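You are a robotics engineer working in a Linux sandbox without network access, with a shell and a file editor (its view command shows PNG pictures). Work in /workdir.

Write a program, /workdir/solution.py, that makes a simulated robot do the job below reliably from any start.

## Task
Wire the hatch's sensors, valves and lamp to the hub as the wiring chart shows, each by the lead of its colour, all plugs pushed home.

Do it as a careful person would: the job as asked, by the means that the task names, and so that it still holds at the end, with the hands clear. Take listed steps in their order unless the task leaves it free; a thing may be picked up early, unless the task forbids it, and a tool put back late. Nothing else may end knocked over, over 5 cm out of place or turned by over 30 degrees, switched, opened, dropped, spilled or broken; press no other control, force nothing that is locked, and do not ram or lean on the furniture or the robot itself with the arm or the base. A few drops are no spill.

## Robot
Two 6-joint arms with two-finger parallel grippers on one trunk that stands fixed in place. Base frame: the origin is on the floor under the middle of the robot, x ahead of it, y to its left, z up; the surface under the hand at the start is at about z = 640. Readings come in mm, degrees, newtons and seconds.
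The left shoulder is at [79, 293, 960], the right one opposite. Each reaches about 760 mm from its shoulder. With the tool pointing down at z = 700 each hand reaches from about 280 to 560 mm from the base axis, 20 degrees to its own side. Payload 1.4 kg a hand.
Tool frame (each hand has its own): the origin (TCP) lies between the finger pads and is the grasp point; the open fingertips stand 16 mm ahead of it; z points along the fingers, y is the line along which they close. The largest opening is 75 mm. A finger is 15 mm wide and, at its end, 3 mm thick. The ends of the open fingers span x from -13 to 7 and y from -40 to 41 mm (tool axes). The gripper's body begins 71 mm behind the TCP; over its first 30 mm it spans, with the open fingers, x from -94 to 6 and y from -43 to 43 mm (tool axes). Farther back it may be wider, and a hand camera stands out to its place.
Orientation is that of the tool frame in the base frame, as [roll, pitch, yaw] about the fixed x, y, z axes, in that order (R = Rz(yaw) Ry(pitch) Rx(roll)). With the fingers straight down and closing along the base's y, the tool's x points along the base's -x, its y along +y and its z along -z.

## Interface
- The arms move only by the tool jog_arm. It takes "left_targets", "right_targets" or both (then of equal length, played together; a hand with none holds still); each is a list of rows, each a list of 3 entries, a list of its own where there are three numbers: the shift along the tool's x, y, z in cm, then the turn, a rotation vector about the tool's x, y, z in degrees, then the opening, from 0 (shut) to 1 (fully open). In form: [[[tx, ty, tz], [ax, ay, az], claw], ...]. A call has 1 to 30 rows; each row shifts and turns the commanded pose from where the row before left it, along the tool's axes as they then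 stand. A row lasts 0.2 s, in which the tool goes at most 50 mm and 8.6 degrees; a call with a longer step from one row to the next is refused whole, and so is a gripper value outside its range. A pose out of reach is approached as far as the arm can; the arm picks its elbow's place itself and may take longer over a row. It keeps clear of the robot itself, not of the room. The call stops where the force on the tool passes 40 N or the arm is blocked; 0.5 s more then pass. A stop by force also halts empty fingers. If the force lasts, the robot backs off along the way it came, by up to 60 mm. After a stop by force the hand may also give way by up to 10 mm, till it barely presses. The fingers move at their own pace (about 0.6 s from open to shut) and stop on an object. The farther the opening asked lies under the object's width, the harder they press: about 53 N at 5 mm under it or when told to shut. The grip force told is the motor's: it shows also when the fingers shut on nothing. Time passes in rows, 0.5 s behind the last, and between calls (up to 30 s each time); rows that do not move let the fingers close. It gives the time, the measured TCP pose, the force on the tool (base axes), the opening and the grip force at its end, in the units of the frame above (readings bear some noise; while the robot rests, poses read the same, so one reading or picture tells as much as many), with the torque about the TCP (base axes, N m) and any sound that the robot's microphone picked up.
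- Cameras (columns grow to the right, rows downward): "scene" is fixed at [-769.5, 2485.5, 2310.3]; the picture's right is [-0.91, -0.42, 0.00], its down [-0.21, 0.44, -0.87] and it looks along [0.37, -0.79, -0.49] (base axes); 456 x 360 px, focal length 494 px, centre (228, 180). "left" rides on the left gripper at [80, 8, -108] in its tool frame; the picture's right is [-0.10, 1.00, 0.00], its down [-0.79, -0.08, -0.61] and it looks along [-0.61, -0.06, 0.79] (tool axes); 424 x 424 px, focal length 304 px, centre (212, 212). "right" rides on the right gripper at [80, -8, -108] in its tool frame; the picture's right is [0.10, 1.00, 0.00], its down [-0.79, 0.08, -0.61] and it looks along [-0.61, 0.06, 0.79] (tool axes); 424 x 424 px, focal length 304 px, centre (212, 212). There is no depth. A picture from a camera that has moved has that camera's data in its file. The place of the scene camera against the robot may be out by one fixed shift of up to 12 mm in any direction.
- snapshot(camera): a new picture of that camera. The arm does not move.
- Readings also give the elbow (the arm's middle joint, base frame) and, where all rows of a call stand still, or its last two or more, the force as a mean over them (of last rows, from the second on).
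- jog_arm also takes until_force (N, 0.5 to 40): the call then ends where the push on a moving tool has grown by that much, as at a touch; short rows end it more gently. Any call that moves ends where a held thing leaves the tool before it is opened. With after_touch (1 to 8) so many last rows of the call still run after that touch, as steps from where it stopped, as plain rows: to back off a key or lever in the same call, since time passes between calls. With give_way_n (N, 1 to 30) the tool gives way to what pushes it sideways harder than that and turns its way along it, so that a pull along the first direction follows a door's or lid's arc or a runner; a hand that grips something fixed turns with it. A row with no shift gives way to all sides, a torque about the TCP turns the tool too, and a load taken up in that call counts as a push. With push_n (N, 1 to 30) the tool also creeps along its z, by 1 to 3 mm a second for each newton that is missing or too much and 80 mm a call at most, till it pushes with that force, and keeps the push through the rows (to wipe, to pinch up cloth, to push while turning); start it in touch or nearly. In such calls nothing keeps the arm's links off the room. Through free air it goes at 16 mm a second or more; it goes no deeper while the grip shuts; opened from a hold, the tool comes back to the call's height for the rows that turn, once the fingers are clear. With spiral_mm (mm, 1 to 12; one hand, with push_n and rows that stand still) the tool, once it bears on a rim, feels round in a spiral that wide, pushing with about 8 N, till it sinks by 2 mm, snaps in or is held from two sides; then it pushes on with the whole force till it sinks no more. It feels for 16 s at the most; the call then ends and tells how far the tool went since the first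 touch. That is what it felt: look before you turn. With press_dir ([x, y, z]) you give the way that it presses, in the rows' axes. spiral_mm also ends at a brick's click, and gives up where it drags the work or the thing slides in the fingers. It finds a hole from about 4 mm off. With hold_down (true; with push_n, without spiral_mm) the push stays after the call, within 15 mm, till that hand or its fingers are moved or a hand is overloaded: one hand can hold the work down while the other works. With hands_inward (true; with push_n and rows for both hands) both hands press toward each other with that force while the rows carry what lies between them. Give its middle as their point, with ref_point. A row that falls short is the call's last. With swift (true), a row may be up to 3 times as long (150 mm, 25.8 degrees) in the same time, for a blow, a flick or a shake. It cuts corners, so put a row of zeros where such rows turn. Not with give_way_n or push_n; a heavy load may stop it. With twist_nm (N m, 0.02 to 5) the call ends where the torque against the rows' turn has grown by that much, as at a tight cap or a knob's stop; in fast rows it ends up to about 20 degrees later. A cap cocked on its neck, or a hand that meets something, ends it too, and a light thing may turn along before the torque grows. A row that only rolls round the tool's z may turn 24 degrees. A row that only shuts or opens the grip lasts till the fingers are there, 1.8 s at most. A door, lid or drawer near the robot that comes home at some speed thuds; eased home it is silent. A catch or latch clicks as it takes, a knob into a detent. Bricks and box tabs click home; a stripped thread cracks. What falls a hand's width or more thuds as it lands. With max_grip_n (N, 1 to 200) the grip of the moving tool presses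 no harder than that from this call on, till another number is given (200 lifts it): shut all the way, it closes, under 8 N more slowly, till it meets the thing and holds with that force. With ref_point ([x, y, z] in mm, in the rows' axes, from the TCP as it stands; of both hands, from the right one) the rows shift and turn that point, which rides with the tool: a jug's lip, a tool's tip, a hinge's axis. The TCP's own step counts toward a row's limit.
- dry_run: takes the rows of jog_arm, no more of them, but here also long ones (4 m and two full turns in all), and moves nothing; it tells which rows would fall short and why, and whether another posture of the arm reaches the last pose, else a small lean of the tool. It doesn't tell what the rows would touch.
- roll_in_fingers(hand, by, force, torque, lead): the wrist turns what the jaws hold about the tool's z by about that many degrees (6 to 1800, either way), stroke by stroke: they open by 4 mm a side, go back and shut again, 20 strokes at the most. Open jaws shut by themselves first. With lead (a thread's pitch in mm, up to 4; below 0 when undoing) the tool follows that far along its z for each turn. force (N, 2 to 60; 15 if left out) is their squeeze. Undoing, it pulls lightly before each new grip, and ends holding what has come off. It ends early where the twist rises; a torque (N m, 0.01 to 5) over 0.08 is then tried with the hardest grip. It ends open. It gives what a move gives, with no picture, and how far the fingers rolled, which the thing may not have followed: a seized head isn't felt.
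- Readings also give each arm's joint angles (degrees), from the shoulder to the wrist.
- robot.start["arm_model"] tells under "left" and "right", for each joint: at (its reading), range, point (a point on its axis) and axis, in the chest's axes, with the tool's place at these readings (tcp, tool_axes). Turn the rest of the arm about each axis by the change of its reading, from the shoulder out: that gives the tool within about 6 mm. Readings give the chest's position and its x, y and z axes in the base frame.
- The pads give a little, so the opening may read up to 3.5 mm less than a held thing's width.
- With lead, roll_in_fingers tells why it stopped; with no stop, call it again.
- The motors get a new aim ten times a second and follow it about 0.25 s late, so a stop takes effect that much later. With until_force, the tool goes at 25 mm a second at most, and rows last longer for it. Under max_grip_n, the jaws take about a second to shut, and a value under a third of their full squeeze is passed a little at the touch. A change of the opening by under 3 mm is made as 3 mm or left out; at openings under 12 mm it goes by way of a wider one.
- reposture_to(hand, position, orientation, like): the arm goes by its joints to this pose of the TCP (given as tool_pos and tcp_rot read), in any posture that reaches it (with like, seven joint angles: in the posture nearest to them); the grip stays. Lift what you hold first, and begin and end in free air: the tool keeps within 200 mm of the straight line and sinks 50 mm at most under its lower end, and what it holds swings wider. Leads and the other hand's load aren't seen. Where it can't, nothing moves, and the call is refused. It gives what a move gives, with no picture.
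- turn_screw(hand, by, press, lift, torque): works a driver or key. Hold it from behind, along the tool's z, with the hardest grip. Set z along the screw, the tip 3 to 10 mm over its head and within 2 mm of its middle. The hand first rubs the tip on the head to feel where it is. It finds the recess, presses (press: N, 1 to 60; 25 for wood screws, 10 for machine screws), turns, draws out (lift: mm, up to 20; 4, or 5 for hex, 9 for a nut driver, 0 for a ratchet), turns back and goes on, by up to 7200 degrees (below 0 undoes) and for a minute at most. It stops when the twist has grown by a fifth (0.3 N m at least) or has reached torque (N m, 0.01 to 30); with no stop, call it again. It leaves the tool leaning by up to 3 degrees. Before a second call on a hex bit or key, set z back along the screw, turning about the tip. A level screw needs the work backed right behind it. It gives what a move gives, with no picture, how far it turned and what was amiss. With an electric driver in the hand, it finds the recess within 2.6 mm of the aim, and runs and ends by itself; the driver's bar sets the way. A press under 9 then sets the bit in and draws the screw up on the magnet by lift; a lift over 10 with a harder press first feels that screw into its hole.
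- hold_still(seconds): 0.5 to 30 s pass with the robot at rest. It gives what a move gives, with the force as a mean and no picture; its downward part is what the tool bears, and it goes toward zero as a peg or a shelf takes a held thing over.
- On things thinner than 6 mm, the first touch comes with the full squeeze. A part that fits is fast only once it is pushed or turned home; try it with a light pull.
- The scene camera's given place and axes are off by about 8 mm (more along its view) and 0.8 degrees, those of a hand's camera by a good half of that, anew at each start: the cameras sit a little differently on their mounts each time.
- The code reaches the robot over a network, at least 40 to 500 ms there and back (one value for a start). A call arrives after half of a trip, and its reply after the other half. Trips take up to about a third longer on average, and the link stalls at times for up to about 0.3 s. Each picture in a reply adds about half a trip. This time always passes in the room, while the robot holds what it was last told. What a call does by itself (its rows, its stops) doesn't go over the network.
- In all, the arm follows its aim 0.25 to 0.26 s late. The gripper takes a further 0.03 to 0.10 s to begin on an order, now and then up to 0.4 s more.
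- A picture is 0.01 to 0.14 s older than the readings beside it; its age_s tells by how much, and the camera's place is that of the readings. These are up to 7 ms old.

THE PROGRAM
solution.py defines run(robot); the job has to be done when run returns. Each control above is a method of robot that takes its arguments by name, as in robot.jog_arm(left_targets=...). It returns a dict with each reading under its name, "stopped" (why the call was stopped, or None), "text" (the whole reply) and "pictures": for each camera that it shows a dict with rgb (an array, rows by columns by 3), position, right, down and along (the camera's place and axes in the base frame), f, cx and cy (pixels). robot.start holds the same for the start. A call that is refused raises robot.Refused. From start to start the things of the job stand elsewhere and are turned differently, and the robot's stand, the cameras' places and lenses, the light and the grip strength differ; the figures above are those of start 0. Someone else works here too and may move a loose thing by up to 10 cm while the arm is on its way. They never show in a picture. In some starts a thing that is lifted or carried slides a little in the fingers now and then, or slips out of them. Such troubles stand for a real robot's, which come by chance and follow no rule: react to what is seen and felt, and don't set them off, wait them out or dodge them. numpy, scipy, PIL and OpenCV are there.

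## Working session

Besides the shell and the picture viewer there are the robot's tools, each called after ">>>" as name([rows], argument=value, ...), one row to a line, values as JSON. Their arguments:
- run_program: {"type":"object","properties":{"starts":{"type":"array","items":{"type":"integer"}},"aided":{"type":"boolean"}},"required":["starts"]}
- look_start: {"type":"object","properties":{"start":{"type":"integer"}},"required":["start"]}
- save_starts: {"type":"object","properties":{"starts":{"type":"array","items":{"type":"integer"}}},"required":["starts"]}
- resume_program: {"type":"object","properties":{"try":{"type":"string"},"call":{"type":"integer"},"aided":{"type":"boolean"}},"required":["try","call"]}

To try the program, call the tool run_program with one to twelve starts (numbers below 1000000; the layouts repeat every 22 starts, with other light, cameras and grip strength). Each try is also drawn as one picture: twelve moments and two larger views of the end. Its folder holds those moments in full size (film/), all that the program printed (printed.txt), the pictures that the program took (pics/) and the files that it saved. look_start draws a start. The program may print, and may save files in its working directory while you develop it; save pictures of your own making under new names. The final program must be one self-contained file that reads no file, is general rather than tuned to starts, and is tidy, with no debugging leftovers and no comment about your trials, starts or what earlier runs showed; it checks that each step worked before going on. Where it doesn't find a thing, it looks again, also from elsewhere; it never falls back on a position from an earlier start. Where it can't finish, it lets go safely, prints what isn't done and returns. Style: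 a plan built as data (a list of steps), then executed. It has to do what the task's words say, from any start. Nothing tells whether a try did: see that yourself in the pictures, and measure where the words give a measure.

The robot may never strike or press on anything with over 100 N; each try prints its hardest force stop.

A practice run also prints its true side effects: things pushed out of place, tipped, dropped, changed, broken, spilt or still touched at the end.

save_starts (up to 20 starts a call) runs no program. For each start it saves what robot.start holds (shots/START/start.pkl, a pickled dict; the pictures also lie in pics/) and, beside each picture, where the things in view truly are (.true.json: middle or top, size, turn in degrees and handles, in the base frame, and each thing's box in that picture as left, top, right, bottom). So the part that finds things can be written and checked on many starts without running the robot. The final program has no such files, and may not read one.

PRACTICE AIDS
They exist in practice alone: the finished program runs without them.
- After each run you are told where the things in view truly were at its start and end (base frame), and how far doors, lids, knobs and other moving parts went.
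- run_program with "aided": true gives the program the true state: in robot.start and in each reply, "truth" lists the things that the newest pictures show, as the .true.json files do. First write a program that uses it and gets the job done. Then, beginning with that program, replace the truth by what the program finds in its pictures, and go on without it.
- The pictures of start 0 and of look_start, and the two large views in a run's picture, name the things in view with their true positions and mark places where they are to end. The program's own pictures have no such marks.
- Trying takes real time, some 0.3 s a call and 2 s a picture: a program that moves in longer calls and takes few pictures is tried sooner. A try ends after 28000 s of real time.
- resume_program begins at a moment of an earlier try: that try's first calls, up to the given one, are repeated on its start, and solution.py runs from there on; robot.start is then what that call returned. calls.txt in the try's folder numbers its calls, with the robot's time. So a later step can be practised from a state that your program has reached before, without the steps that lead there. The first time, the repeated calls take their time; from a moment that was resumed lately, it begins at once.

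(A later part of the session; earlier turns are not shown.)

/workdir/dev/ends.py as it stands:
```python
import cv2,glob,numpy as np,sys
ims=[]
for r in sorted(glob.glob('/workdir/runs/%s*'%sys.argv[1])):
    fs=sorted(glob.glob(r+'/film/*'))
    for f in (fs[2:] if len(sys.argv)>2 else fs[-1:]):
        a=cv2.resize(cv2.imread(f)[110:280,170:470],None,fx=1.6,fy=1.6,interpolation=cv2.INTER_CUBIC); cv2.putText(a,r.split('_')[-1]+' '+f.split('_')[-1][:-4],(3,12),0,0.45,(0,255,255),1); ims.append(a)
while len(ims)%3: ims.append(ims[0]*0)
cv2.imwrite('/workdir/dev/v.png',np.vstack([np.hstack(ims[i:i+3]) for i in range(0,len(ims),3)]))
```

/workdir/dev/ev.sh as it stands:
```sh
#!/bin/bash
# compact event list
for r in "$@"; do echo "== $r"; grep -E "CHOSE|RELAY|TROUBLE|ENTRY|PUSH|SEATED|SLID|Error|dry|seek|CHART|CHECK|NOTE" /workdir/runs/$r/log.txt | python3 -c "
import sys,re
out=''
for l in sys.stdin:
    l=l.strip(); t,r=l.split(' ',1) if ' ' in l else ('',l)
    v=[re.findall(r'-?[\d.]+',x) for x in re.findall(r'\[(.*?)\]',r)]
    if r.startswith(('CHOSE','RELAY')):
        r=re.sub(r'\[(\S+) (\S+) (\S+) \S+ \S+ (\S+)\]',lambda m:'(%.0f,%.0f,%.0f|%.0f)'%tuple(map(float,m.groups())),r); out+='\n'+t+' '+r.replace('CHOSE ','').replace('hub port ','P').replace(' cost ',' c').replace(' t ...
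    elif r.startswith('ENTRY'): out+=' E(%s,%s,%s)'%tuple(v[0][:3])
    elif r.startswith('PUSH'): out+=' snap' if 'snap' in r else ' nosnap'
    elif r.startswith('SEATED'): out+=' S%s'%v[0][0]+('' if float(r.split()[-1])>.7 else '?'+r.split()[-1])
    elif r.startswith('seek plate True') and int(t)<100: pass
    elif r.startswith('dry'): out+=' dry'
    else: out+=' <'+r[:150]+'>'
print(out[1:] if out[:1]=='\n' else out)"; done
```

```bash
cd /workdir; cp -r src src_011; dev/ev.sh 011_start{0,2,3,4,6,10,15}; python3 dev/ends.py 011
```

```text
== 011_start0
 <CHART 11> <CHART 12>
44 orange gate sensor left (35,236,6|90) t-5 E(-9.7,0.6,-1.1) E(-7.5,-0.2,-0.2) snap S-0.5
157 orange P1 right (35,-305,6|-90) t0
162 orange P1 right (37,-282,6|-80) t0 E(-6.0,0.2,0.6) snap S1.0
230 purple gate valve right (-1,-236,6|-89) t5 E(-7.0,0.3,-0.1) snap S1.0
306 purple P3 left (-0,306,6|90) t0
317 purple P3 left (3,224,6|81) t0 E(-5.0,-0.0,0.2) snap S0.5
396 yellow door sensor left (-33,234,6|79) t0 E(-6.9,-0.2,0.5) snap S1.0
472 yellow P2 right (-35,-302,6|-86) t0
485 yellow P2 left (-47,-159,6|-87) t0 E(-6.4,0.3,0.3) snap S0.5
560 blue bolt valve right (-72,-235,6|-90) t5 <SLID [-2.4 -0.8 -3.5]> E(-7.9,0.2,1.3) snap S0.0
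663 blue P6 right (-73,306,6|90) t-15
670 blue P6 right (-75,276,6|86) t0 E(-6.7,-0.1,0.8) snap S1.0
755 red signal lamp right (-109,-306,6|-90) t0 E(-5.3,0.4,-0.4) snap S2.5
873 red P5 right (-109,237,6|90) t0
888 red P5 right (-111,133,6|92) t0 <NOTE clutter [67.7]> <NOTE aside [0.0 14.0] 92.17>
912 red P5 right (-123,130,6|94) t0 <NOTE clutter [0.8]> E(-6.1,-0.0,0.4) snap S0.5
1007 green rack sensor left (-147,304,6|91) t-10 <SLID [-2.8 0.4 -3.9]> E(-4.9,-0.2,1.1) snap S1.5
1111 green P4 left (-145,-236,6|-90) t0
1116 green P4 left (-142,-190,6|-95) t0 E(-7.5,0.4,0.9) snap S0.5 S0.5 S1.0 S1.0 S1.0 S1.0 S1.0 S1.5 S1.0 S0.5 S2.5 S2.5 S2.5
== 011_start2
 <CHART 11> <CHART 12>
44 orange gate sensor right (35,236,6|90) t0 E(-5.7,-0.1,0.5) snap S1.0
103 orange P1 right (35,-306,6|-90) t0
110 orange P1 right (35,-282,6|-84) t0 E(-5.9,0.2,0.4) snap S0.5
180 purple gate valve right (-1,-236,6|-91) t0 E(-6.7,0.5,-0.1) snap S1.0
247 purple P3 right (-1,306,6|90) t0
264 purple P3 right (-1,225,6|79) t0 E(-5.8,0.0,0.6) snap S1.5
344 yellow door sensor left (-32,234,6|77) t-15 E(-5.5,-0.4,-0.0) snap S1.5
435 yellow P2 right (-36,-300,6|-86) t0
444 yellow P2 right (-49,-157,6|-87) t0 E(-5.8,0.1,-0.1) snap S0.5
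524 blue bolt valve right (-72,-235,6|-89) t0 E(-7.1,0.8,-0.1) snap S1.5
602 blue P6 right (-73,306,6|90) t0
609 blue P6 right (-72,276,6|87) t0 E(-8.1,-0.2,0.4) snap S0.0
710 red signal lamp right (-109,-305,6|-90) t0 E(-5.6,0.1,-0.2) snap S2.5
800 red P5 right (-106,237,6|87) t0
824 red P5 right (-113,135,6|93) t0 <NOTE clutter [65.6]> <NOTE aside [0.0 14.0] 96.30>
863 red P5 right (-125,132,6|94) t0 <NOTE clutter [2.0]> <SLID [-0.0 0.3 -3.4]> E(-7.5,-0.1,1.4) snap S1.0
952 green rack sensor right (-144,306,6|89) t0 <SLID [-1.8 0.6 -2.9]> E(-6.5,0.3,1.1) snap S1.0
1040 green P4 right (-145,-235,6|-90) t0
1046 green P4 right (-152,-191,6|-99) t0 E(-6.2,0.2,0.3) snap S1.0 S0.5 S0.5 S1.5 S1.0 S1.0 S1.0 S1.5 S1.0 S1.5 S1.5 S1.5 S2.0
== 011_start3
 <CHART 11> <CHART 12>
47 orange gate sensor right (36,235,6|89) t0 E(-6.4,0.0,0.6) snap S1.0
106 orange P1 right (35,-305,6|-90) t0
111 orange P1 right (35,-285,6|-84) t0 E(-5.9,0.0,0.4) snap S0.5
178 purple gate valve right (-1,-236,6|-91) t0 E(-6.1,0.4,-0.2) snap S1.5
258 purple P3 right (-2,306,6|91) t0
270 purple P3 right (3,228,6|83) t0 E(-7.2,-0.2,0.7) snap S1.0
355 yellow door sensor right (-33,235,6|78) t0 E(-5.0,0.3,0.0) snap S1.0
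450 yellow P2 right (-36,-302,6|-87) t0
460 yellow P2 right (-43,-153,6|-85) t0 E(-6.3,0.1,0.6) snap S1.0
532 blue bolt valve right (-73,-236,6|-91) t0 E(-5.9,0.5,-0.0) snap S1.0
633 blue P6 right (-73,306,6|90) t0
640 blue P6 right (-76,276,6|86) t0 <SLID [-1.9 -0.0 -5.3]> E(-6.8,-0.3,1.5) snap S-0.5
735 red signal lamp right (-111,-305,6|-90) t0 E(-7.4,-0.1,0.3) snap S1.0
847 red P5 right (-111,236,6|90) t0
860 red P5 right (-114,137,6|91) t0 <NOTE clutter [35.9]> <NOTE aside [-15.0 14.0] 116.30>
888 red P5 right (-130,123,6|92) t0 <NOTE clutter [5.6]> E(-6.4,-0.2,0.8) snap S0.5
973 green rack sensor right (-144,304,6|89) t0 E(-5.8,0.2,0.4) snap S1.0
1087 green P4 right (-145,-236,6|-90) t0
1093 green P4 right (-149,-188,6|-97) t0 E(-5.9,0.1,0.4) snap S0.5 S1.5 S0.5 S0.5 S1.5 S1.0 S1.5 S0.5 S0.5 S0.5 S1.5 S1.5 S1.5
== 011_start4
 <CHART 11> <CHART 12>
52 orange gate sensor right (36,236,6|90) t0 E(-6.8,0.1,0.5) snap S1.0
110 orange P1 right (35,-305,6|-90) t0
115 orange P1 right (36,-284,6|-84) t0 E(-6.6,-0.2,0.5) snap S0.5
180 purple gate valve right (-1,-236,6|-90) t0 E(-7.0,0.5,-0.2) snap S1.0
251 purple P3 right (-2,306,6|92) t0
269 purple P3 right (4,229,6|82) t0 E(-6.0,-0.1,0.5) snap S1.0
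352 yellow door sensor left (-32,235,6|77) t-15 E(-5.6,-0.5,-0.1) snap S1.5
440 yellow P2 right (-36,-302,6|-87) t0
449 yellow P2 right (-46,-157,6|-86) t5 E(-7.7,-0.1,0.2) snap S1.0
528 blue bolt valve right (-72,-236,6|-88) t0 E(-7.0,0.6,-0.2) snap S1.0
607 blue P6 right (-73,306,6|91) t0
614 blue P6 right (-72,276,6|86) t0 E(-6.7,-0.1,0.5) snap S0.0
714 red signal lamp right (-109,-306,6|-90) t0 E(-8.7,0.3,-1.2) E(-6.3,0.1,-0.1) snap S0.0
865 red P5 right (-103,237,6|89) t0
884 red P5 right (-110,137,6|91) t0 <NOTE clutter [72.0]> <NOTE aside [0.0 14.0] 98.51>
915 red P5 right (-126,135,6|95) t0 <NOTE clutter [6.7]> E(-6.4,0.0,0.2) snap S0.5
999 green rack sensor right (-144,307,6|89) t0 E(-6.1,0.2,0.0) snap S0.5
1083 green P4 right (-145,-235,6|-90) t0
1088 green P4 right (-150,-191,6|-100) t20 E(-8.3,0.2,0.3) E(-7.5,0.1,0.7) snap S0.0 S1.0 S1.0 S1.0 S1.0 S1.0 S1.0 S1.5 S1.5 S0.5 S1.0 S1.5 S0.5
== 011_start6
 <CHART 11> <CHART 12>
51 orange gate sensor left (37,235,6|89) t0 E(-5.9,-0.2,0.2) snap S1.0
121 RELAY orange P1 right (35,-305,6|-90) t0 False (8,-269,6|-75)
128 RELAY orange P1 right (35,-285,6|-81) t0 False (8,-269,6|-75)
162 orange P1 left (-1,-272,6|-74) t0 <NOTE clutter [9.4]> E(-7.0,-0.0,0.7) snap S1.0
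242 purple gate valve right (1,-240,6|-94) t15 E(-5.7,0.2,-0.7) snap S0.5
332 purple P3 left (-1,306,6|90) t0
344 purple P3 left (-5,219,6|77) t0 E(-6.3,-0.0,-0.1) snap S0.5
431 yellow door sensor left (-34,235,6|82) t0 E(-6.9,-0.1,0.1) snap S0.5
510 yellow P2 left (-37,-303,6|-89) t0
528 yellow P2 left (-40,-158,6|-86) t0 E(-6.6,0.1,-0.3) snap S0.0
606 blue bolt valve left (-72,-235,6|-89) t0 E(-5.8,0.2,-0.4) snap S1.0
712 blue P6 left (-73,306,6|90) t0
719 blue P6 left (-75,275,6|86) t0 <SLID [-0.7 0.4 -3.2]> E(-6.0,0.3,1.4) snap S0.5
822 red signal lamp right (-111,-304,6|-91) t15 E(-6.9,0.2,-0.0) snap S2.5
944 red P5 left (-109,235,6|83) t0
955 red P5 right (-126,138,6|96) t0 <NOTE clutter [85.3]> <NOTE aside [-15.0 -32.0] 65.14>
993 red P5 right (-89,131,6|94) t0 <NOTE clutter [3.6]> E(-5.7,0.2,0.5) snap S1.0
1090 green rack sensor left (-146,306,6|90) t0 <SLID [-2.7 -0.1 -3.1]> E(-7.9,-0.1,1.2) snap S0.0
1175 green P4 left (-144,-235,6|-90) t0
1181 green P4 left (-144,-196,6|-100) t0 E(-5.9,0.0,0.2) snap S0.0 S1.0 S1.0 S0.0 S0.5 S1.0 S0.5 S1.0 S1.0 S0.5 S2.0 S2.5 S2.5
== 011_start10
 <CHART 11> <CHART 12>
51 orange gate sensor left (36,235,6|90) t-5 E(-6.2,-0.0,-0.3) snap S0.0
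121 orange P1 right (35,-305,6|-90) t0
126 orange P1 right (37,-281,6|-80) t0 E(-6.1,0.1,0.3) snap S0.0
202 purple gate valve right (-1,-236,6|-90) t5 E(-6.0,0.5,-0.2) snap S1.0
283 purple P3 left (-1,306,6|90) t0
297 purple P3 left (2,227,6|82) t0 E(-6.1,0.0,0.1) snap S0.5
388 yellow door sensor left (-34,234,6|78) t0 E(-6.3,-0.2,-0.2) snap S1.5
471 yellow P2 right (-36,-302,6|-87) t0
483 yellow P2 left (-48,-158,6|-87) t0 E(-7.6,0.1,0.5) snap S0.5
561 blue bolt valve right (-72,-235,6|-89) t5 E(-6.9,0.5,-0.3) snap S0.5
671 RELAY blue P6 left (-73,306,6|90) t0 False (-45,213,6|25)
682 blue P6 right (-74,275,6|86) t-10 <TROUBLE the blue plug has shifted in the fingers>
752 blue P6 right (46,-81,6|-4) t0 E(-6.3,0.3,0.8) snap S0.5
848 red signal lamp right (-109,-306,6|-90) t0 E(-6.5,0.2,-0.5) snap S2.5
958 red P5 right (-109,237,6|90) t0
975 red P5 right (-111,134,6|92) t0 <NOTE clutter [66.7]> <NOTE aside [0.0 14.0] 83.73>
1010 red P5 right (-124,130,6|94) t0 <NOTE clutter [0.8]> E(-6.6,0.2,0.1) snap S0.5
1120 green rack sensor left (-146,305,6|90) t-5 E(-6.4,-0.3,-0.4) snap S0.5
1195 green P4 left (-145,-236,6|-90) t0
1199 green P4 left (-142,-193,6|-98) t0 E(-6.7,0.1,0.2) snap S0.5 S1.0 S1.5 S0.5 S1.0 S0.5 S1.0 S1.0 S0.5 S0.5 S2.5 S2.0 S2.5
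== 011_start15
 <CHART 11> <CHART 12>
46 orange gate sensor right (35,236,6|90) t0 E(-6.4,0.1,0.6) snap S1.0
107 orange P1 right (34,-305,6|-90) t0
112 orange P1 right (35,-285,6|-83) t0 E(-7.7,0.1,0.5) snap S0.5
171 purple gate valve right (-1,-180,6|90) t0
177 purple gate valve right (-1,-236,6|-90) t0 E(-6.2,0.3,-0.2) snap S1.0
248 purple P3 right (-1,306,6|90) t0
264 purple P3 right (4,228,6|82) t0 E(-7.0,-0.0,0.5) snap S0.5
347 yellow door sensor left (-32,234,6|77) t-10 E(-6.2,-0.1,1.1) snap S1.0
430 yellow P2 right (-36,-301,6|-86) t0
441 yellow P2 right (-59,-164,6|-86) t0
453 yellow P2 right (-58,-164,6|-85) t0
464 yellow P2 right (-58,-164,6|-85) t0
474 yellow P2 right (-58,-164,6|-85) t0
484 yellow P2 right (-59,-164,6|-86) t0
494 yellow P2 right (-58,-164,6|-85) t0
502 yellow P2 right (-59,-164,6|-86) t0
513 yellow P2 right (-58,-164,6|-85) t0
523 yellow P2 right (-59,-164,6|-86) t0
533 yellow P2 right (-59,-164,6|-86) t0
543 yellow P2 right (-59,-164,6|-86) t0
553 yellow P2 right (-59,-164,6|-86) t0
562 yellow P2 right (-59,-164,6|-86) t0
566 blue bolt valve right (-73,-234,6|-89) t0 E(-6.8,0.4,0.1) snap S1.0
650 blue P6 right (-73,306,6|90) t0
657 blue P6 right (-73,271,6|86) t0 E(-5.7,0.3,0.1) snap S0.5
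757 red signal lamp right (-109,-306,6|-90) t0 E(-7.4,0.3,0.2) snap S1.0
861 red P5 right (-109,236,6|90) t0
880 red P5 right (-112,134,6|91) t0 <NOTE clutter [62.2]> <NOTE aside [-15.0 -32.0] 76.84>
921 red P5 right (-76,118,6|87) t0 <NOTE clutter [1.2]> E(-5.0,0.2,1.0) snap S1.0
1000 green rack sensor right (-144,305,6|90) t0 E(-5.6,0.2,0.5) snap S0.5
1084 green P4 right (-145,-236,6|-90) t0
1090 green P4 right (-150,-190,6|-99) t15 E(-6.4,0.1,0.5) snap S0.5 S1.0 S0.5 S0.5 S1.0 S1.0 S2.0 S1.5 S1.5 S1.0 S1.0 S1.0
1196 yellow P2 right (-49,-157,6|-84) t0 E(-6.8,0.2,0.1) snap S0.5
```

View /workdir/dev/v.png

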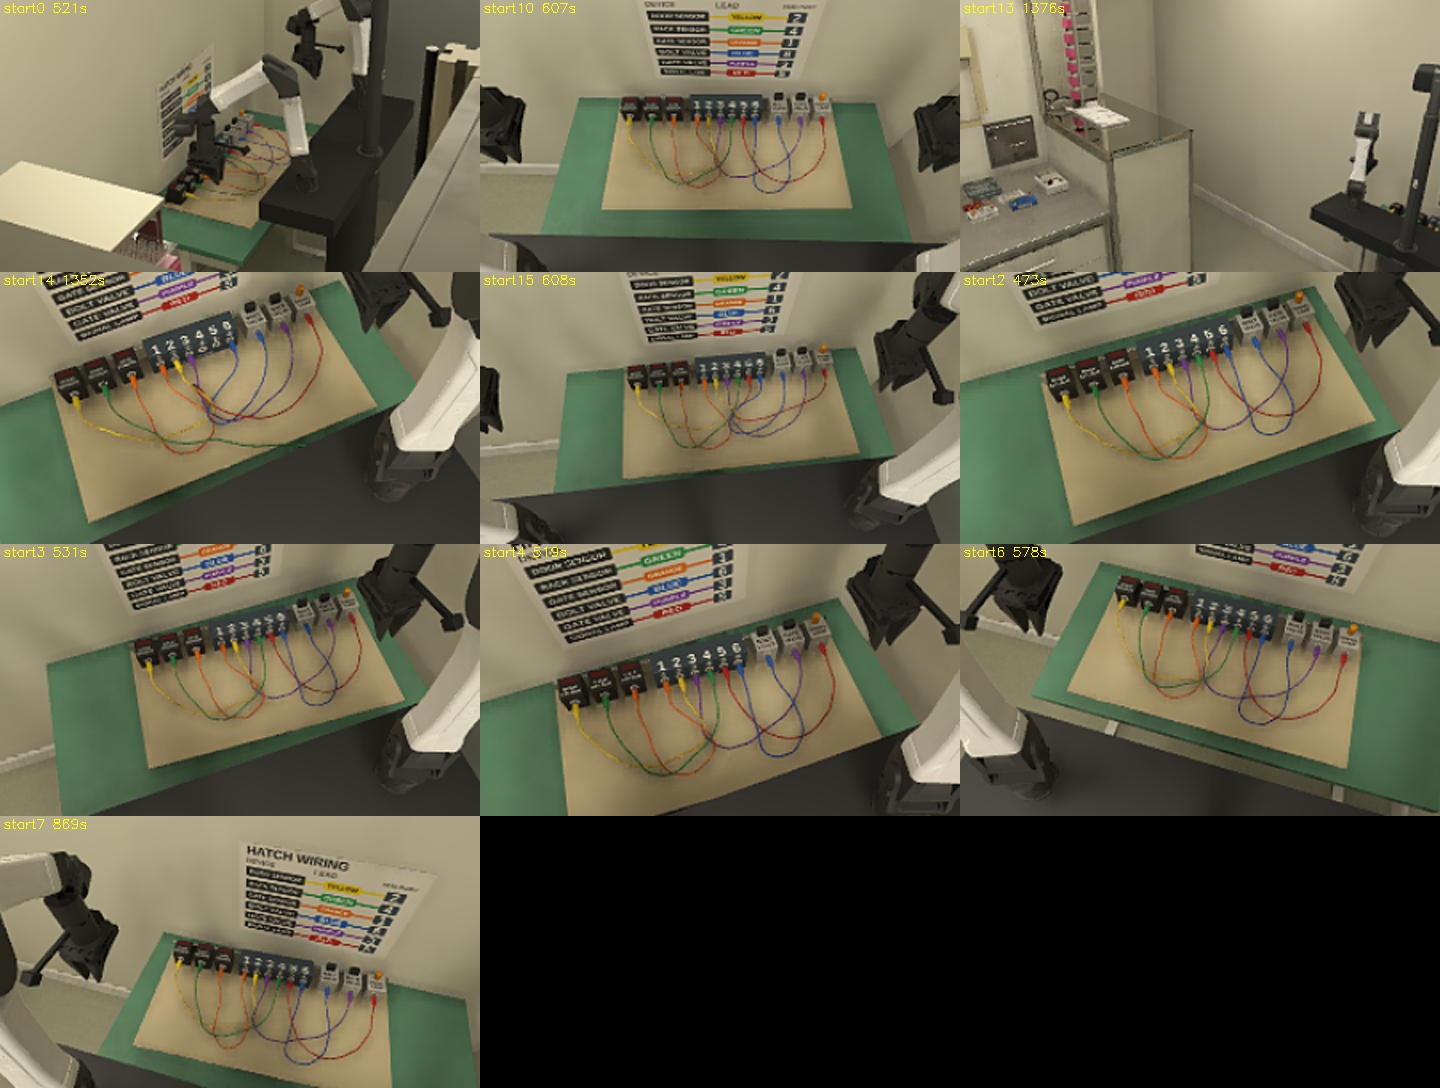

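```bash
cd /workdir && dev/ev.sh 011_start{7,13,14}
```

```text
== 011_start7
 <CHART 11> <CHART 12>
46 orange gate sensor left (36,232,6|88) t-5 E(-7.1,-0.1,0.1) snap S0.0
109 RELAY orange P1 right (34,-305,6|-90) t0 True (26,-189,6|-75)
115 RELAY orange P1 right (36,-281,6|-80) t0 True (26,-189,6|-75)
150 orange P1 left (33,-188,6|-62) t0 <NOTE clutter [2.3]> E(-4.6,-0.1,0.8) snap S1.5
224 purple gate valve right (-0,-236,6|-89) t10 E(-7.3,0.0,-0.4) snap S0.0
296 purple P3 left (-1,306,6|90) t0
307 purple P3 left (-6,220,6|78) t0 <NOTE clutter [59.3]> <NOTE aside [-15.0 -32.0] 239.24>
343 purple P3 left (29,199,6|74) t0 <NOTE clutter [27.1]> <NOTE aside [-15.0 -14.0] 10.26>
383 purple P3 left (39,184,6|73) t0 <NOTE clutter [41.5]> <NOTE aside [-15.0 -14.0] 10.26>
440 purple P3 left (48,172,6|62) t0 <NOTE clutter [96.6]> <SLID [0.0 2.7 -2.1]> E(-8.5,-0.2,0.0) E(-9.9,-0.2,-1.6) E(-8.3,0.2,0.4) E(-10.3,1.4,-2.5) <TROUBLE the purple plug does not go into hub port 3>
626 purple P3 left (52,25,6|2) t0 E(-6.2,-0.1,0.4) snap S1.0
710 yellow door sensor left (-31,234,6|71) t0 E(-6.3,-0.3,-0.3) snap S0.5
794 RELAY yellow P2 right (-35,-299,6|-84) t0 False (-10,-129,6|-75)
809 yellow P2 left (-51,-157,6|-87) t0 E(-6.3,0.1,0.6) snap S1.0
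914 blue bolt valve right (-69,-233,6|-88) t10 E(-6.6,0.3,0.4) snap S1.5
991 blue P6 left (-69,305,6|88) t0
997 blue P6 left (-70,273,6|85) t0 E(-5.1,-0.0,-0.1) snap S0.5
1089 red signal lamp right (-112,-305,6|-90) t5 E(-7.3,0.2,0.4) snap S2.5
1178 red P5 right (-111,236,6|90) t-5
1192 red P5 right (-120,143,6|93) t0 E(-5.1,0.0,0.7) snap S0.5
1260 green rack sensor left (-147,306,6|91) t0 E(-5.8,-0.5,-0.3) nosnap snap <seek plate False> <TROUBLE the plate is not in sight> <seek plate False> <TROUBLE the plate is not in sight> <seek plate False> <TROUBLE the plate is not in sight> <seek plate False> <TROUBLE the plate is not in sight> <seek plate False> <TROUBLE the plate is not in sight> <seek plate False> <TROUBLE the plate is not in sight> <seek plate False> <TROUBLE the plate is not in sight> <seek plate False> <TROUBLE the plate is not in sight> <seek plate False> <TROUBLE the plate is not in sight> <seek plate False> <TROUBLE the plate is not in sight> <seek plate False> <TROUBLE the plate is not in sight> <seek plate False> <TROUBLE the plate is not in sight> <seek plate False> <TROUBLE the plate is not in sight>
1389 green P4 left (-145,-236,6|-90) t0 <seek plate False> <TROUBLE the plate is not in sight> <seek plate False> <TROUBLE the plate is not in sight> <seek plate False> <TROUBLE the plate is not in sight> <seek plate False> <TROUBLE the plate is not in sight> <seek plate False> <TROUBLE the plate is not in sight> <seek plate False> <TROUBLE the plate is not in sight> <seek plate False> <TROUBLE the plate is not in sight> <seek plate False> <TROUBLE the plate is not in sight> <seek plate False> <TROUBLE the plate is not in sight> <seek plate False> <TROUBLE the plate is not in sight> <seek plate False> <TROUBLE the plate is not in sight> <seek plate False>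 <TROUBLE the plate is not in sight> <seek plate False> <TROUBLE the plate is not in sight> <seek plate True> S-1.0 S0.0 S1.5 S0.5 S1.0 S1.0 S1.5 S1.5 S1.5 S1.0 S2.5
1637 green P4 left (-153,-190,6|-102) t0 E(-10.3,0.6,-0.7) E(-6.3,0.4,0.6) snap S0.5
== 011_start13
 <CHART 11> <CHART 12>
48 orange gate sensor left (35,236,6|89) t-5 E(-7.2,-0.2,-0.0) snap S0.0
113 orange P1 right (35,-305,6|-91) t5
119 orange P1 right (36,-282,6|-80) t0 E(-6.3,0.1,0.4) snap S0.5
187 purple gate valve right (-2,-236,6|-91) t15 E(-6.9,0.7,-1.1) snap S0.0
264 purple P3 left (-0,306,6|90) t0
278 purple P3 left (3,223,6|81) t0 E(-5.6,0.0,0.3) snap S1.0
360 yellow door sensor left (-32,235,6|79) t0 E(-7.3,-0.3,0.0) nosnap nosnap nosnap <SLID [-0.5 -1.8 13.6]> <seek plate False> <TROUBLE the plate is not in sight> <seek plate False> <TROUBLE the plate is not in sight> <seek plate False> <TROUBLE the plate is not in sight> <seek plate False> <TROUBLE the plate is not in sight> <seek plate False> <TROUBLE the plate is not in sight> <seek plate False> <TROUBLE the plate is not in sight> <seek plate False> <TROUBLE the plate is not in sight> <seek plate False> <TROUBLE the plate is not in sight> <seek plate False> <TROUBLE the plate is not in sight> <seek plate False> <TROUBLE the plate is not in sight> <seek plate False> <TROUBLE the plate is not in sight> <seek plate False> <TROUBLE the plate is not in sight> <seek plate False> <TROUBLE the plate is not in sight>
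510 yellow P2 left (-36,-301,6|-86) t5 <seek plate False> <TROUBLE the plate is not in sight> <seek plate False> <TROUBLE the plate is not in sight> <seek plate False> <TROUBLE the plate is not in sight> <seek plate False> <TROUBLE the plate is not in sight> <seek plate False> <TROUBLE the plate is not in sight> <seek plate False> <TROUBLE the plate is not in sight> <seek plate False> <TROUBLE the plate is not in sight> <seek plate False> <TROUBLE the plate is not in sight> <seek plate False> <TROUBLE the plate is not in sight> <seek plate False> <TROUBLE the plate is not in sight> <seek plate False> <TROUBLE the plate is not in sight> <seek plate False> <TROUBLE the plate is not in sight> <seek plate False> <TROUBLE the plate is not in sight>
579 blue bolt valve left (-73,-236,6|-90) t0 E(-5.1,0.2,-1.0) nosnap snap <seek plate False> <TROUBLE the plate is not in sight> <seek plate False> <TROUBLE the plate is not in sight> <seek plate False> <TROUBLE the plate is not in sight> S0.0
711 blue P6 left (-73,306,6|90) t0
716 blue P6 left (-47,274,6|83) t0 E(-8.7,0.2,1.6) E(-9.4,0.5,1.7) E(-9.0,0.8,1.6) E(-9.1,0.8,1.6) <TROUBLE the blue plug does not go into hub port 6>
982 blue P6 left (50,-112,6|-37) t0 E(-9.2,0.3,1.4) E(-8.2,0.7,1.1) snap S1.5
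1118 red signal lamp right (-115,-303,6|-92) t15
1123 red signal lamp right (-110,-293,6|-91) t15 E(-11.5,-0.3,2.0) <SLID [3.1 -0.3 -6.0]> E(-8.5,-0.7,1.8) <SLID [2.2 0.5 -10.8]> E(-8.1,-0.6,1.6) snap S-10.0 <NOTE reseat> <SLID [2.2 -2.9 13.5]> <TROUBLE the red plug has shifted in the fingers>
1340 red signal lamp right (49,-283,6|-3) t0 <seek plate False> <TROUBLE the plate is not in sight> <seek plate False> <TROUBLE the plate is not in sight> <seek plate False> <TROUBLE the plate is not in sight> <seek plate False> <TROUBLE the plate is not in sight> <seek plate False> <TROUBLE the plate is not in sight> <seek plate False> <TROUBLE the plate is not in sight> <seek plate False> <TROUBLE the plate is not in sight> <seek plate False> <TROUBLE the plate is not in sight> <seek plate False> <TROUBLE the plate is not in sight> <seek plate False> <TROUBLE the plate is not in sight> <seek plate False> <TROUBLE the plate is not in sight> <seek plate True> <seek plate False> <TROUBLE the plate is not in sight> <seek plate False> <TROUBLE the plate is not in sight> <seek plate False> <TROUBLE the plate is not in sight> <seek plate False> <TROUBLE the plate is not in sight> <seek plate False> <TROUBLE the plate is not in sight> <seek plate False> <TROUBLE the plate is not in sight> <seek plate False> <TROUBLE the plate is not in sight> <seek plate False> <TROUBLE the plate is not in sight> <seek plate False> <TROUBLE the plate is not in sight> <seek plate False> <TROUBLE the plate is not in sight> <seek plate False> <TROUBLE the plate is not in sight> <seek plate False> <TROUBLE the plate is not in sight> <seek plate False> <TROUBLE the plate is not in sight> <seek plate False> <TROUBLE the plate is not in sight>
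1630 green rack sensor left (-146,304,6|88) t0 E(-6.9,-0.2,0.2) snap S1.0 dry dry dry dry dry dry dry dry dry dry dry dry dry dry dry dry dry dry dry dry dry dry dry dry dry dry dry dry dry dry dry dry dry dry dry dry dry dry dry dry dry dry dry dry dry dry dry dry dry dry dry
1721 RELAY green P4 right (-146,-230,6|-91) t15 False (26,-149,6|-75) dry dry dry dry
1731 green P4 left (-147,-170,6|-100) t10 <TROUBLE the left arm stopped: out of reach> dry dry dry dry dry dry
1738 green P4 left (-147,-170,6|-100) t15 dry dry dry dry dry dry dry dry dry dry dry dry dry dry dry
1756 RELAY green P4 right (-150,-192,6|-98) t0 False (-10,-129,6|-75) dry dry
1765 green P4 left (-142,-181,6|-100) t5 dry dry dry dry dry dry dry dry dry dry dry dry dry dry dry
1786 RELAY green P4 right (-150,-192,6|-98) t0 False (-118,-109,6|-75) <TROUBLE the right arm stopped: out of reach>
1795 green P4 left (-141,-181,6|-99) t0 dry dry dry dry dry dry dry dry dry dry dry dry dry dry dry dry dry dry dry dry dry dry dry dry dry dry dry dry dry dry dry dry dry dry dry dry dry dry dry dry dry dry dry dry dry dry dry dry dry dry dry dry dry dry dry dry dry dry dry dry dry dry dry dry dry dry dry dry <TROUBLE no hand can get at the green plug> <seek plate True> dry dry dry dry dry dry dry dry dry dry dry dry dry dry
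1925 RELAY green P4 right (-149,-193,6|-98) t0 False (-10,-189,6|-75) <NOTE clutter [1.7]>
1976 green P4 left (-3,-195,6|-70) t0 <NOTE clutter [0.5]> <SLID [-0.6 1.0 9.8]> <TROUBLE the green plug has shifted in the fingers>
2043 green P4 left (31,-40,6|3) t0 <NOTE clutter [10.3]> <NOTE aside [0.0 14.0] 7.04>
2078 green P4 left (29,-24,6|-0) t0 E(-5.1,-1.6,-0.8) nosnap nosnap nosnap S-7.0 <NOTE reseat> E(-7.2,0.3,-0.4) snap S0.5 S-1.0 S1.0 S0.5 S1.0 S1.0 S0.0 S0.5 S0.0
2341 yellow P2 left (-52,-152,6|-87) t0 <NOTE clutter [107.2]> <NOTE aside [-15.0 32.0] 17.67>
2402 yellow P2 left (-19,-144,6|-84) t0 E(-8.8,-1.2,-1.2) E(-10.1,-2.7,-2.1) E(-6.9,0.4,0.2) snap S1.5
2640 red signal lamp right (58,-286,6|-3) t0 E(-6.4,0.2,-0.0) snap S2.5
2743 red P5 right (-113,129,6|88) t0 <NOTE clutter [67.7]> <NOTE aside [0.0 22.0] 11.00>
2777 red P5 right (-139,123,6|92) t0 <NOTE clutter [1.4]> E(-7.0,-0.0,0.4) snap S0.5
== 011_start14
 <CHART 11> <CHART 12>
55 orange gate sensor right (36,236,6|90) t0 E(-6.4,-0.0,0.6) snap S0.5
117 orange P1 right (35,-305,6|-90) t0
122 orange P1 right (35,-285,6|-84) t0 E(-7.8,0.1,0.7) snap S1.0
183 purple gate valve right (-1,-235,6|-91) t0 E(-6.7,0.4,-0.9) snap S1.0
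252 purple P3 right (-2,305,6|91) t0
267 purple P3 right (4,229,6|83) t0 E(-6.1,-0.2,0.7) snap S1.0
352 yellow door sensor left (-32,234,6|76) t-15 E(-7.1,-0.2,0.8) nosnap nosnap nosnap <SLID [1.6 -2.4 13.9]> <seek plate False> <TROUBLE the plate is not in sight> <seek plate False> <TROUBLE the plate is not in sight> <seek plate False> <TROUBLE the plate is not in sight> <seek plate False> <TROUBLE the plate is not in sight> <seek plate False> <TROUBLE the plate is not in sight> <seek plate False> <TROUBLE the plate is not in sight> <seek plate False> <TROUBLE the plate is not in sight> <seek plate False> <TROUBLE the plate is not in sight> <seek plate False> <TROUBLE the plate is not in sight> <seek plate False> <TROUBLE the plate is not in sight> <seek plate False> <TROUBLE the plate is not in sight> <seek plate False> <TROUBLE the plate is not in sight> <seek plate False> <TROUBLE the plate is not in sight>
503 yellow P2 right (-36,-301,6|-87) t0 <seek plate False> <TROUBLE the plate is not in sight> <seek plate False> <TROUBLE the plate is not in sight> <seek plate False> <TROUBLE the plate is not in sight> <seek plate False> <TROUBLE the plate is not in sight> <seek plate False> <TROUBLE the plate is not in sight> <seek plate False> <TROUBLE the plate is not in sight> <seek plate False> <TROUBLE the plate is not in sight> <seek plate False> <TROUBLE the plate is not in sight> <seek plate False> <TROUBLE the plate is not in sight> <seek plate False> <TROUBLE the plate is not in sight> <seek plate False> <TROUBLE the plate is not in sight> <seek plate False> <TROUBLE the plate is not in sight> <seek plate False> <TROUBLE the plate is not in sight>
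564 blue bolt valve right (-74,-236,6|-90) t0
567 blue bolt valve right (-68,-226,6|-90) t0 <seek plate False> <TROUBLE the plate is not in sight> <seek plate True>
643 blue bolt valve right (44,-179,6|21) t0 <NOTE clutter [45.7]> <NOTE aside [0.0 22.0] 11.00>
682 blue bolt valve right (37,-158,6|28) t0 E(-7.6,-0.5,-0.7) nosnap <SLID [-4.1 1.7 4.9]> E(-6.1,0.7,-0.1) snap S-0.5
860 blue P6 right (-73,306,6|90) t0 <seek plate True>
884 blue P6 right (-75,210,6|87) t0 E(-6.3,-0.0,0.5) snap S-0.5
983 red signal lamp right (-110,-293,6|-92) t0
988 red signal lamp right (-110,-307,6|-85) t0 E(-7.9,0.3,0.3) nosnap nosnap nosnap <SLID [-2.1 -2.1 16.7]> S-6.5?0.03 <seek plate False> <TROUBLE the plate is not in sight> <seek plate False> <TROUBLE the plate is not in sight> <seek plate False> <TROUBLE the plate is not in sight> <seek plate False> <TROUBLE the plate is not in sight> <seek plate False> <TROUBLE the plate is not in sight> <seek plate False> <TROUBLE the plate is not in sight> <seek plate False> <TROUBLE the plate is not in sight> <seek plate False> <TROUBLE the plate is not in sight> <seek plate False> <TROUBLE the plate is not in sight> <seek plate False> <TROUBLE the plate is not in sight> <seek plate False> <TROUBLE the plate is not in sight> <seek plate True>
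1179 red P5 right (-117,143,6|92) t0
1183 red P5 right (-105,120,6|96) t0
1187 red P5 right (-107,128,6|96) t0 <NOTE clutter [74.9]> <NOTE aside [-15.0 22.0] 32.10>
1215 red P5 right (-122,112,6|94) t0 <seek plate False> <TROUBLE the plate is not in sight> <seek plate False> <TROUBLE the plate is not in sight> <seek plate False> <TROUBLE the plate is not in sight> <seek plate False> <TROUBLE the plate is not in sight> <seek plate False> <TROUBLE the plate is not in sight> <seek plate False> <TROUBLE the plate is not in sight> <seek plate False> <TROUBLE the plate is not in sight> <seek plate False> <TROUBLE the plate is not in sight> <seek plate False> <TROUBLE the plate is not in sight> <seek plate False> <TROUBLE the plate is not in sight> <seek plate False> <TROUBLE the plate is not in sight>
1396 green rack sensor right (-148,296,6|90) t0 <TROUBLE the green plug does not line up with its socket>
1547 green rack sensor left (52,202,6|4) t0 E(-4.4,-0.2,0.7) snap S1.0
1619 green P4 right (-140,-222,6|-91) t5
1623 green P4 right (-136,-194,6|-94) t15 <NOTE clutter [47.2]> <NOTE aside [0.0 -22.0] 11.00> <seek plate False> <TROUBLE the plate is not in sight> <seek plate False> <TROUBLE the plate is not in sight> <seek plate False> <TROUBLE the plate is not in sight> <seek plate False> <TROUBLE the plate is not in sight> <seek plate False> <TROUBLE the plate is not in sight> <seek plate False> <TROUBLE the plate is not in sight> <seek plate False> <TROUBLE the plate is not in sight> <seek plate False> <TROUBLE the plate is not in sight> <seek plate False> <TROUBLE the plate is not in sight> <seek plate False> <TROUBLE the plate is not in sight> <seek plate False> <TROUBLE the plate is not in sight> <seek plate False> <TROUBLE the plate is not in sight> S0.5 S-1.5 S1.0 <seek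 plate True> S0.5 S1.0 S0.0 S0.5 S0.0
1707 yellow P2 right (-49,-157,6|-86) t0 <NOTE clutter [117.6]> <NOTE aside [-15.0 32.0] 17.67>
1740 yellow P2 right (-19,-139,6|-81) t0 E(-6.7,0.0,-0.1) snap S0.0
1913 red signal lamp right (85,-322,6|-25) t0 E(-6.5,0.1,-0.1) snap S2.5?0.37 <seek plate False> <TROUBLE the plate is not in sight> <seek plate False> <TROUBLE the plate is not in sight> <seek plate False> <TROUBLE the plate is not in sight> <seek plate False> <TROUBLE the plate is not in sight> <seek plate False> <TROUBLE the plate is not in sight> <seek plate False> <TROUBLE the plate is not in sight> <seek plate False> <TROUBLE the plate is not in sight> <seek plate False> <TROUBLE the plate is not in sight> <seek plate False> <TROUBLE the plate is not in sight> <seek plate False> <TROUBLE the plate is not in sight> <seek plate False> <TROUBLE the plate is not in sight> <seek plate False> <TROUBLE the plate is not in sight> <seek plate False> <TROUBLE the plate is not in sight> <seek plate False> <TROUBLE the plate is not in sight> <seek plate False> <TROUBLE the plate is not in sight> <seek plate False> <TROUBLE the plate is not in sight> <seek plate False> <TROUBLE the plate is not in sight> <seek plate False> <TROUBLE the plate is not in sight> <seek plate False> <TROUBLE the plate is not in sight> <seek plate False> <TROUBLE the plate is not in sight> <seek plate False> <TROUBLE the plate is not in sight> <seek plate False> <TROUBLE the plate is not in sight> <seek plate False> <TROUBLE the plate is not in sight> <seek plate False> <TROUBLE the plate is not in sight> <seek plate False> <TROUBLE the plate is not in sight> <seek plate False> <TROUBLE the plate is not in sight> <seek plate False> <TROUBLE the plate is not in sight> <seek plate False> <TROUBLE the plate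 is not in sight> <seek plate False> <TROUBLE the plate is not in sight> <seek plate False> <TROUBLE the plate is not in sight> <seek plate False> <TROUBLE the plate is not in sight> <seek plate False> <TROUBLE the plate is not in sight> <seek plate False> <TROUBLE the plate is not in sight> <seek plate False> <TROUBLE the plate is not in sight> <seek plate False> <TROUBLE the plate is not in sight> <seek plate False> <TROUBLE the plate is not in sight> <seek plate False> <TROUBLE the plate is not in sight> <seek plate False> <TROUBLE the plate is not in sight> <seek plate False> <TROUBLE the plate is not in sight> <seek plate False> <TROUBLE the plate is not in sight>
```

```bash
cd /workdir && cat dev/lg.sh; dev/lg.sh 011_start13 385 445 | cut -c1-250
```

```text
#!/bin/bash
# lg.sh run t0 t1 : compact log
awk -v a=$2 -v b=$3 '$1>=a && $1<=b' /workdir/runs/$1/log.txt | sed -E 's/^ *//; s/ +/ /g; s/ t [0-9.]+ at/ at/; s/(left|right) step \[[^]]*\] share//; s/-0\.0/0/g; s/ 0\.0/ 0/g' | python3 -c "
import sys,re
o=''
for l in sys.stdin:
    t,r=l.strip().split(' ',1)
    if r.startswith('jog'):
        r=re.sub(r' q \[.*?\]',lambda m:' q['+' '.join('%.0f'%float(x) for x in m.group(0)[4:-1].split())+']',r); o+='\n'+t+' '+r[4:].replace('right','R').replace('left','L')
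    else: o+=('\n      ' if r.startswith('pic') else ' | ')+r
print(o)"

394 138 L 19 at [37.4 285.7 45.2 0.1 -26.4 0.7] q[1 38 136 -22 92 -3] lag [-0.2 2.7 1.9 -13.7 -4.5 -5.1] F [-1.1 -0.9 0.2] w 11.50 51.80
400 139 L 5 at [51.8 285.2 45.9 0 -27.8 0.5] q[1 39 134 -22 92 -3] lag [-0.5 2.7 5.3 -12.0 -3.1 -4.3] F [-1.6 0.3 1.9] w 11.50 52.80
      pic 51  0.93 n 76 | held [-0.8 0.1 0 0 -0.2 0.3] 0.80 wide [0.9 0.2 0.2 0 -1.6 0.4] 0.82 | miss [-28.5 0.3 0.8 0.1 2.1 0.8]
406 141 L 4 at [54.8 284.4 42.8 0.1 -27.7 0.4] q[1 40 133 -22 92 -3] lag [-1.3 3.4 -1.2 0.6 -0.7 -0.7] F [-1.8 0.4 2.4] w 11.50 51.80
      pic 52  0.93 n 69 | held [-0.8 0.1 0 0 -0.3 0.3] 0.80 wide [0.9 0.1 0.3 0 -1.7 0.3] 0.85 | miss [-24.9 0.4 -1.7 0.1 2.0 0.7]
415 143 L 6 at [65.7 284.7 41.8 0.1 -28.5 0.4] q[1 41 131 -22 93 -3] lag [-1.3 -1.1 2.5 -0.3 -0.1 -0.6] F [-2.1 0.1 2.1] w 11.50 52.20
      pic 53  0.93 n 68 | held [-0.8 0.1 -0.1 0 -0.2 0.2] 0.82 wide [0.8 0.2 0.2 0 -1.4 0.5] 0.82 | miss [-14.1 -0.4 -2.3 0.1 1.4 0.6]
420 145 L 3 at [71.1 285.4 43.1 0.1 -28.8 0.4] q[1 41 130 -22 92 -3] lag [0.0 1.2 0.8 -4.0 0.2 0] F [-2.4 -0.1 1.5] w 11.50 52.30
425 146 L 7 at [75.2 284.9 45.5 0.2 -29.7 0.3] q[1 41 130 -22 92 -3] lag [-0.4 -1.0 -4.5 -88.5 -3.9 0.7] F [-6.6 -0.2 -2.7] w 11.50 51.90
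      pic 54  0.95 n 74 | held [-0.7 0.1 0.1 0 -0.3 0.2] 0.82 wide [0.8 0.2 0.4 0 -2.0 0.4] 0.85 | ENTRY [-7.3 -0.3 0 0.1 0.9 0.6]
441 148 L 10 at [92.9 285.2 49.2 0.1 -32.9 0.2] q[1 42 129 -26 92 -3] lag [0.5 -9.1 -13.8 -177.8 -8.8 1.9] F [-14.8 0.5 -9.6] w 11.50 51.50 | PUSH [-14.8 0.5 -9.6]
```

```bash
cd /workdir && dev/lg.sh 011_start13 442 475 | cut -c1-250; cat dev/ov.py; python3 dev/ov.py 011_start13 3 all 0.55 53 54 55 56 57 58
```

```text
452 149 L 5 at [110.5 285.3 54.2 0.6 -36.5 -0.7] q[1 42 128 -29 92 -4] lag [0.3 -14.8 -8.0 -170.6 -8.3 8.7] F [-6.0 0.8 -20.0] w 11.30 52.30 | PUSH [-6.0 0.8 -20.0]
460 150 L 4 at [116.3 285.6 55.8 0.6 -37.3 -0.8] q[1 43 127 -30 92 -4] lag [0.8 -15.9 -6.1 -174.4 -8.2 9.3] F [-6.9 0.7 -20.3] w 11.30 52.40 | PUSH [-6.9 0.7 -20.3]
469 151 L 6 at [105.2 286.0 47.9 0.3 -34.4 -0.3] q[1 43 127 -27 92 -4] lag [1.0 -5.3 1.8 -26.8 -0.1 -2.3] F [-2.0 0 -9.0] w 11.30 52.40
      pic 55  0.41 n 68 | held [-0.6 0.2 -0.2 0 0.1 0.2] 0.50 wide [-0.8 -0.1 -8.7 0 13.5 0.1] 0.85 | SLID [-0.5 -1.8 13.6] | AFTER [26.4 1.2 -1.4 0.3 9.3 0.1]
473 153 L 2 at [114.2 285.7 52.4 0.6 -36.5 -0.6] q[1 43 127 -29 92 -4] lag [-0.2 -4.8 3.0 -6.3 -0.9 -1.2] F [-0.5 0.2 -3.1] w 26.50 00
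474 154 L 6 at [114.5 284.9 105.7 0.7 -36.7 -0.7] q[1 32 127 -19 92 -4] lag [-1.5 -3.6 -1.3 6.6 -1.2 -0.5] F [1.0 -0.1 -2.2] w 26.50 0.10
import sys,cv2,numpy as np,glob
# ov.py run cols crop(x0,y0,x1,y1 in 2x upright px | all) scale numbers (r prefix = raw)
run=glob.glob('/workdir/runs/'+sys.argv[1])[0]; cols=int(sys.argv[2]); crop=(0,0,848,848) if sys.argv[3]=='all' else tuple(map(int,sys.argv[3].split(','))); k=float(sys.argv[4]); ims=[]
for n in sys.argv[5:]:
    if n[0]=='r':
        fs=sorted(f for f in glob.glob(run+'/pics/*.png') if '/000_' not in f); a=cv2.resize(cv2.imread(fs[int(n[1:])-1])[::-1,::-1],None,fx=2,fy=2,interpolation=cv2.INTER_CUBIC)
    else: a=cv2.imread(f'{run}/ov/{int(n):03d}.jpg')
    a=cv2.resize(a[crop[1]:crop[3],crop[0]:crop[2]],None,fx=k,fy=k,interpolation=cv2.INTER_CUBIC if k>1 else cv2.INTER_AREA)
    cv2.putText(a,n,(3,12),0,0.45,(0,255,255),1); ims.append(a)
while len(ims)%cols: ims.append(ims[0]*0)
cv2.imwrite('/workdir/dev/v.png',np.vstack([np.hstack(ims[i:i+cols]) for i in range(0,len(ims),cols)]))[ WARN:0@0.026] global loadsave.cpp:275 findDecoder imread_('/workdir/runs/011_start13/ov/056.jpg'): can't open/read file: check file path/integrity
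Traceback (most recent call last):
  File "/workdir/dev/ov.py", line 8, in <module>
    a=cv2.resize(a[crop[1]:crop[3],crop[0]:crop[2]],None,fx=k,fy=k,interpolation=cv2.INTER_CUBIC if k>1 else cv2.INTER_AREA)
                 ~^^^^^^^^^^^^^^^^^^^^^^^^^^^^^^^^^
TypeError: 'NoneType' object is not subscriptable
```

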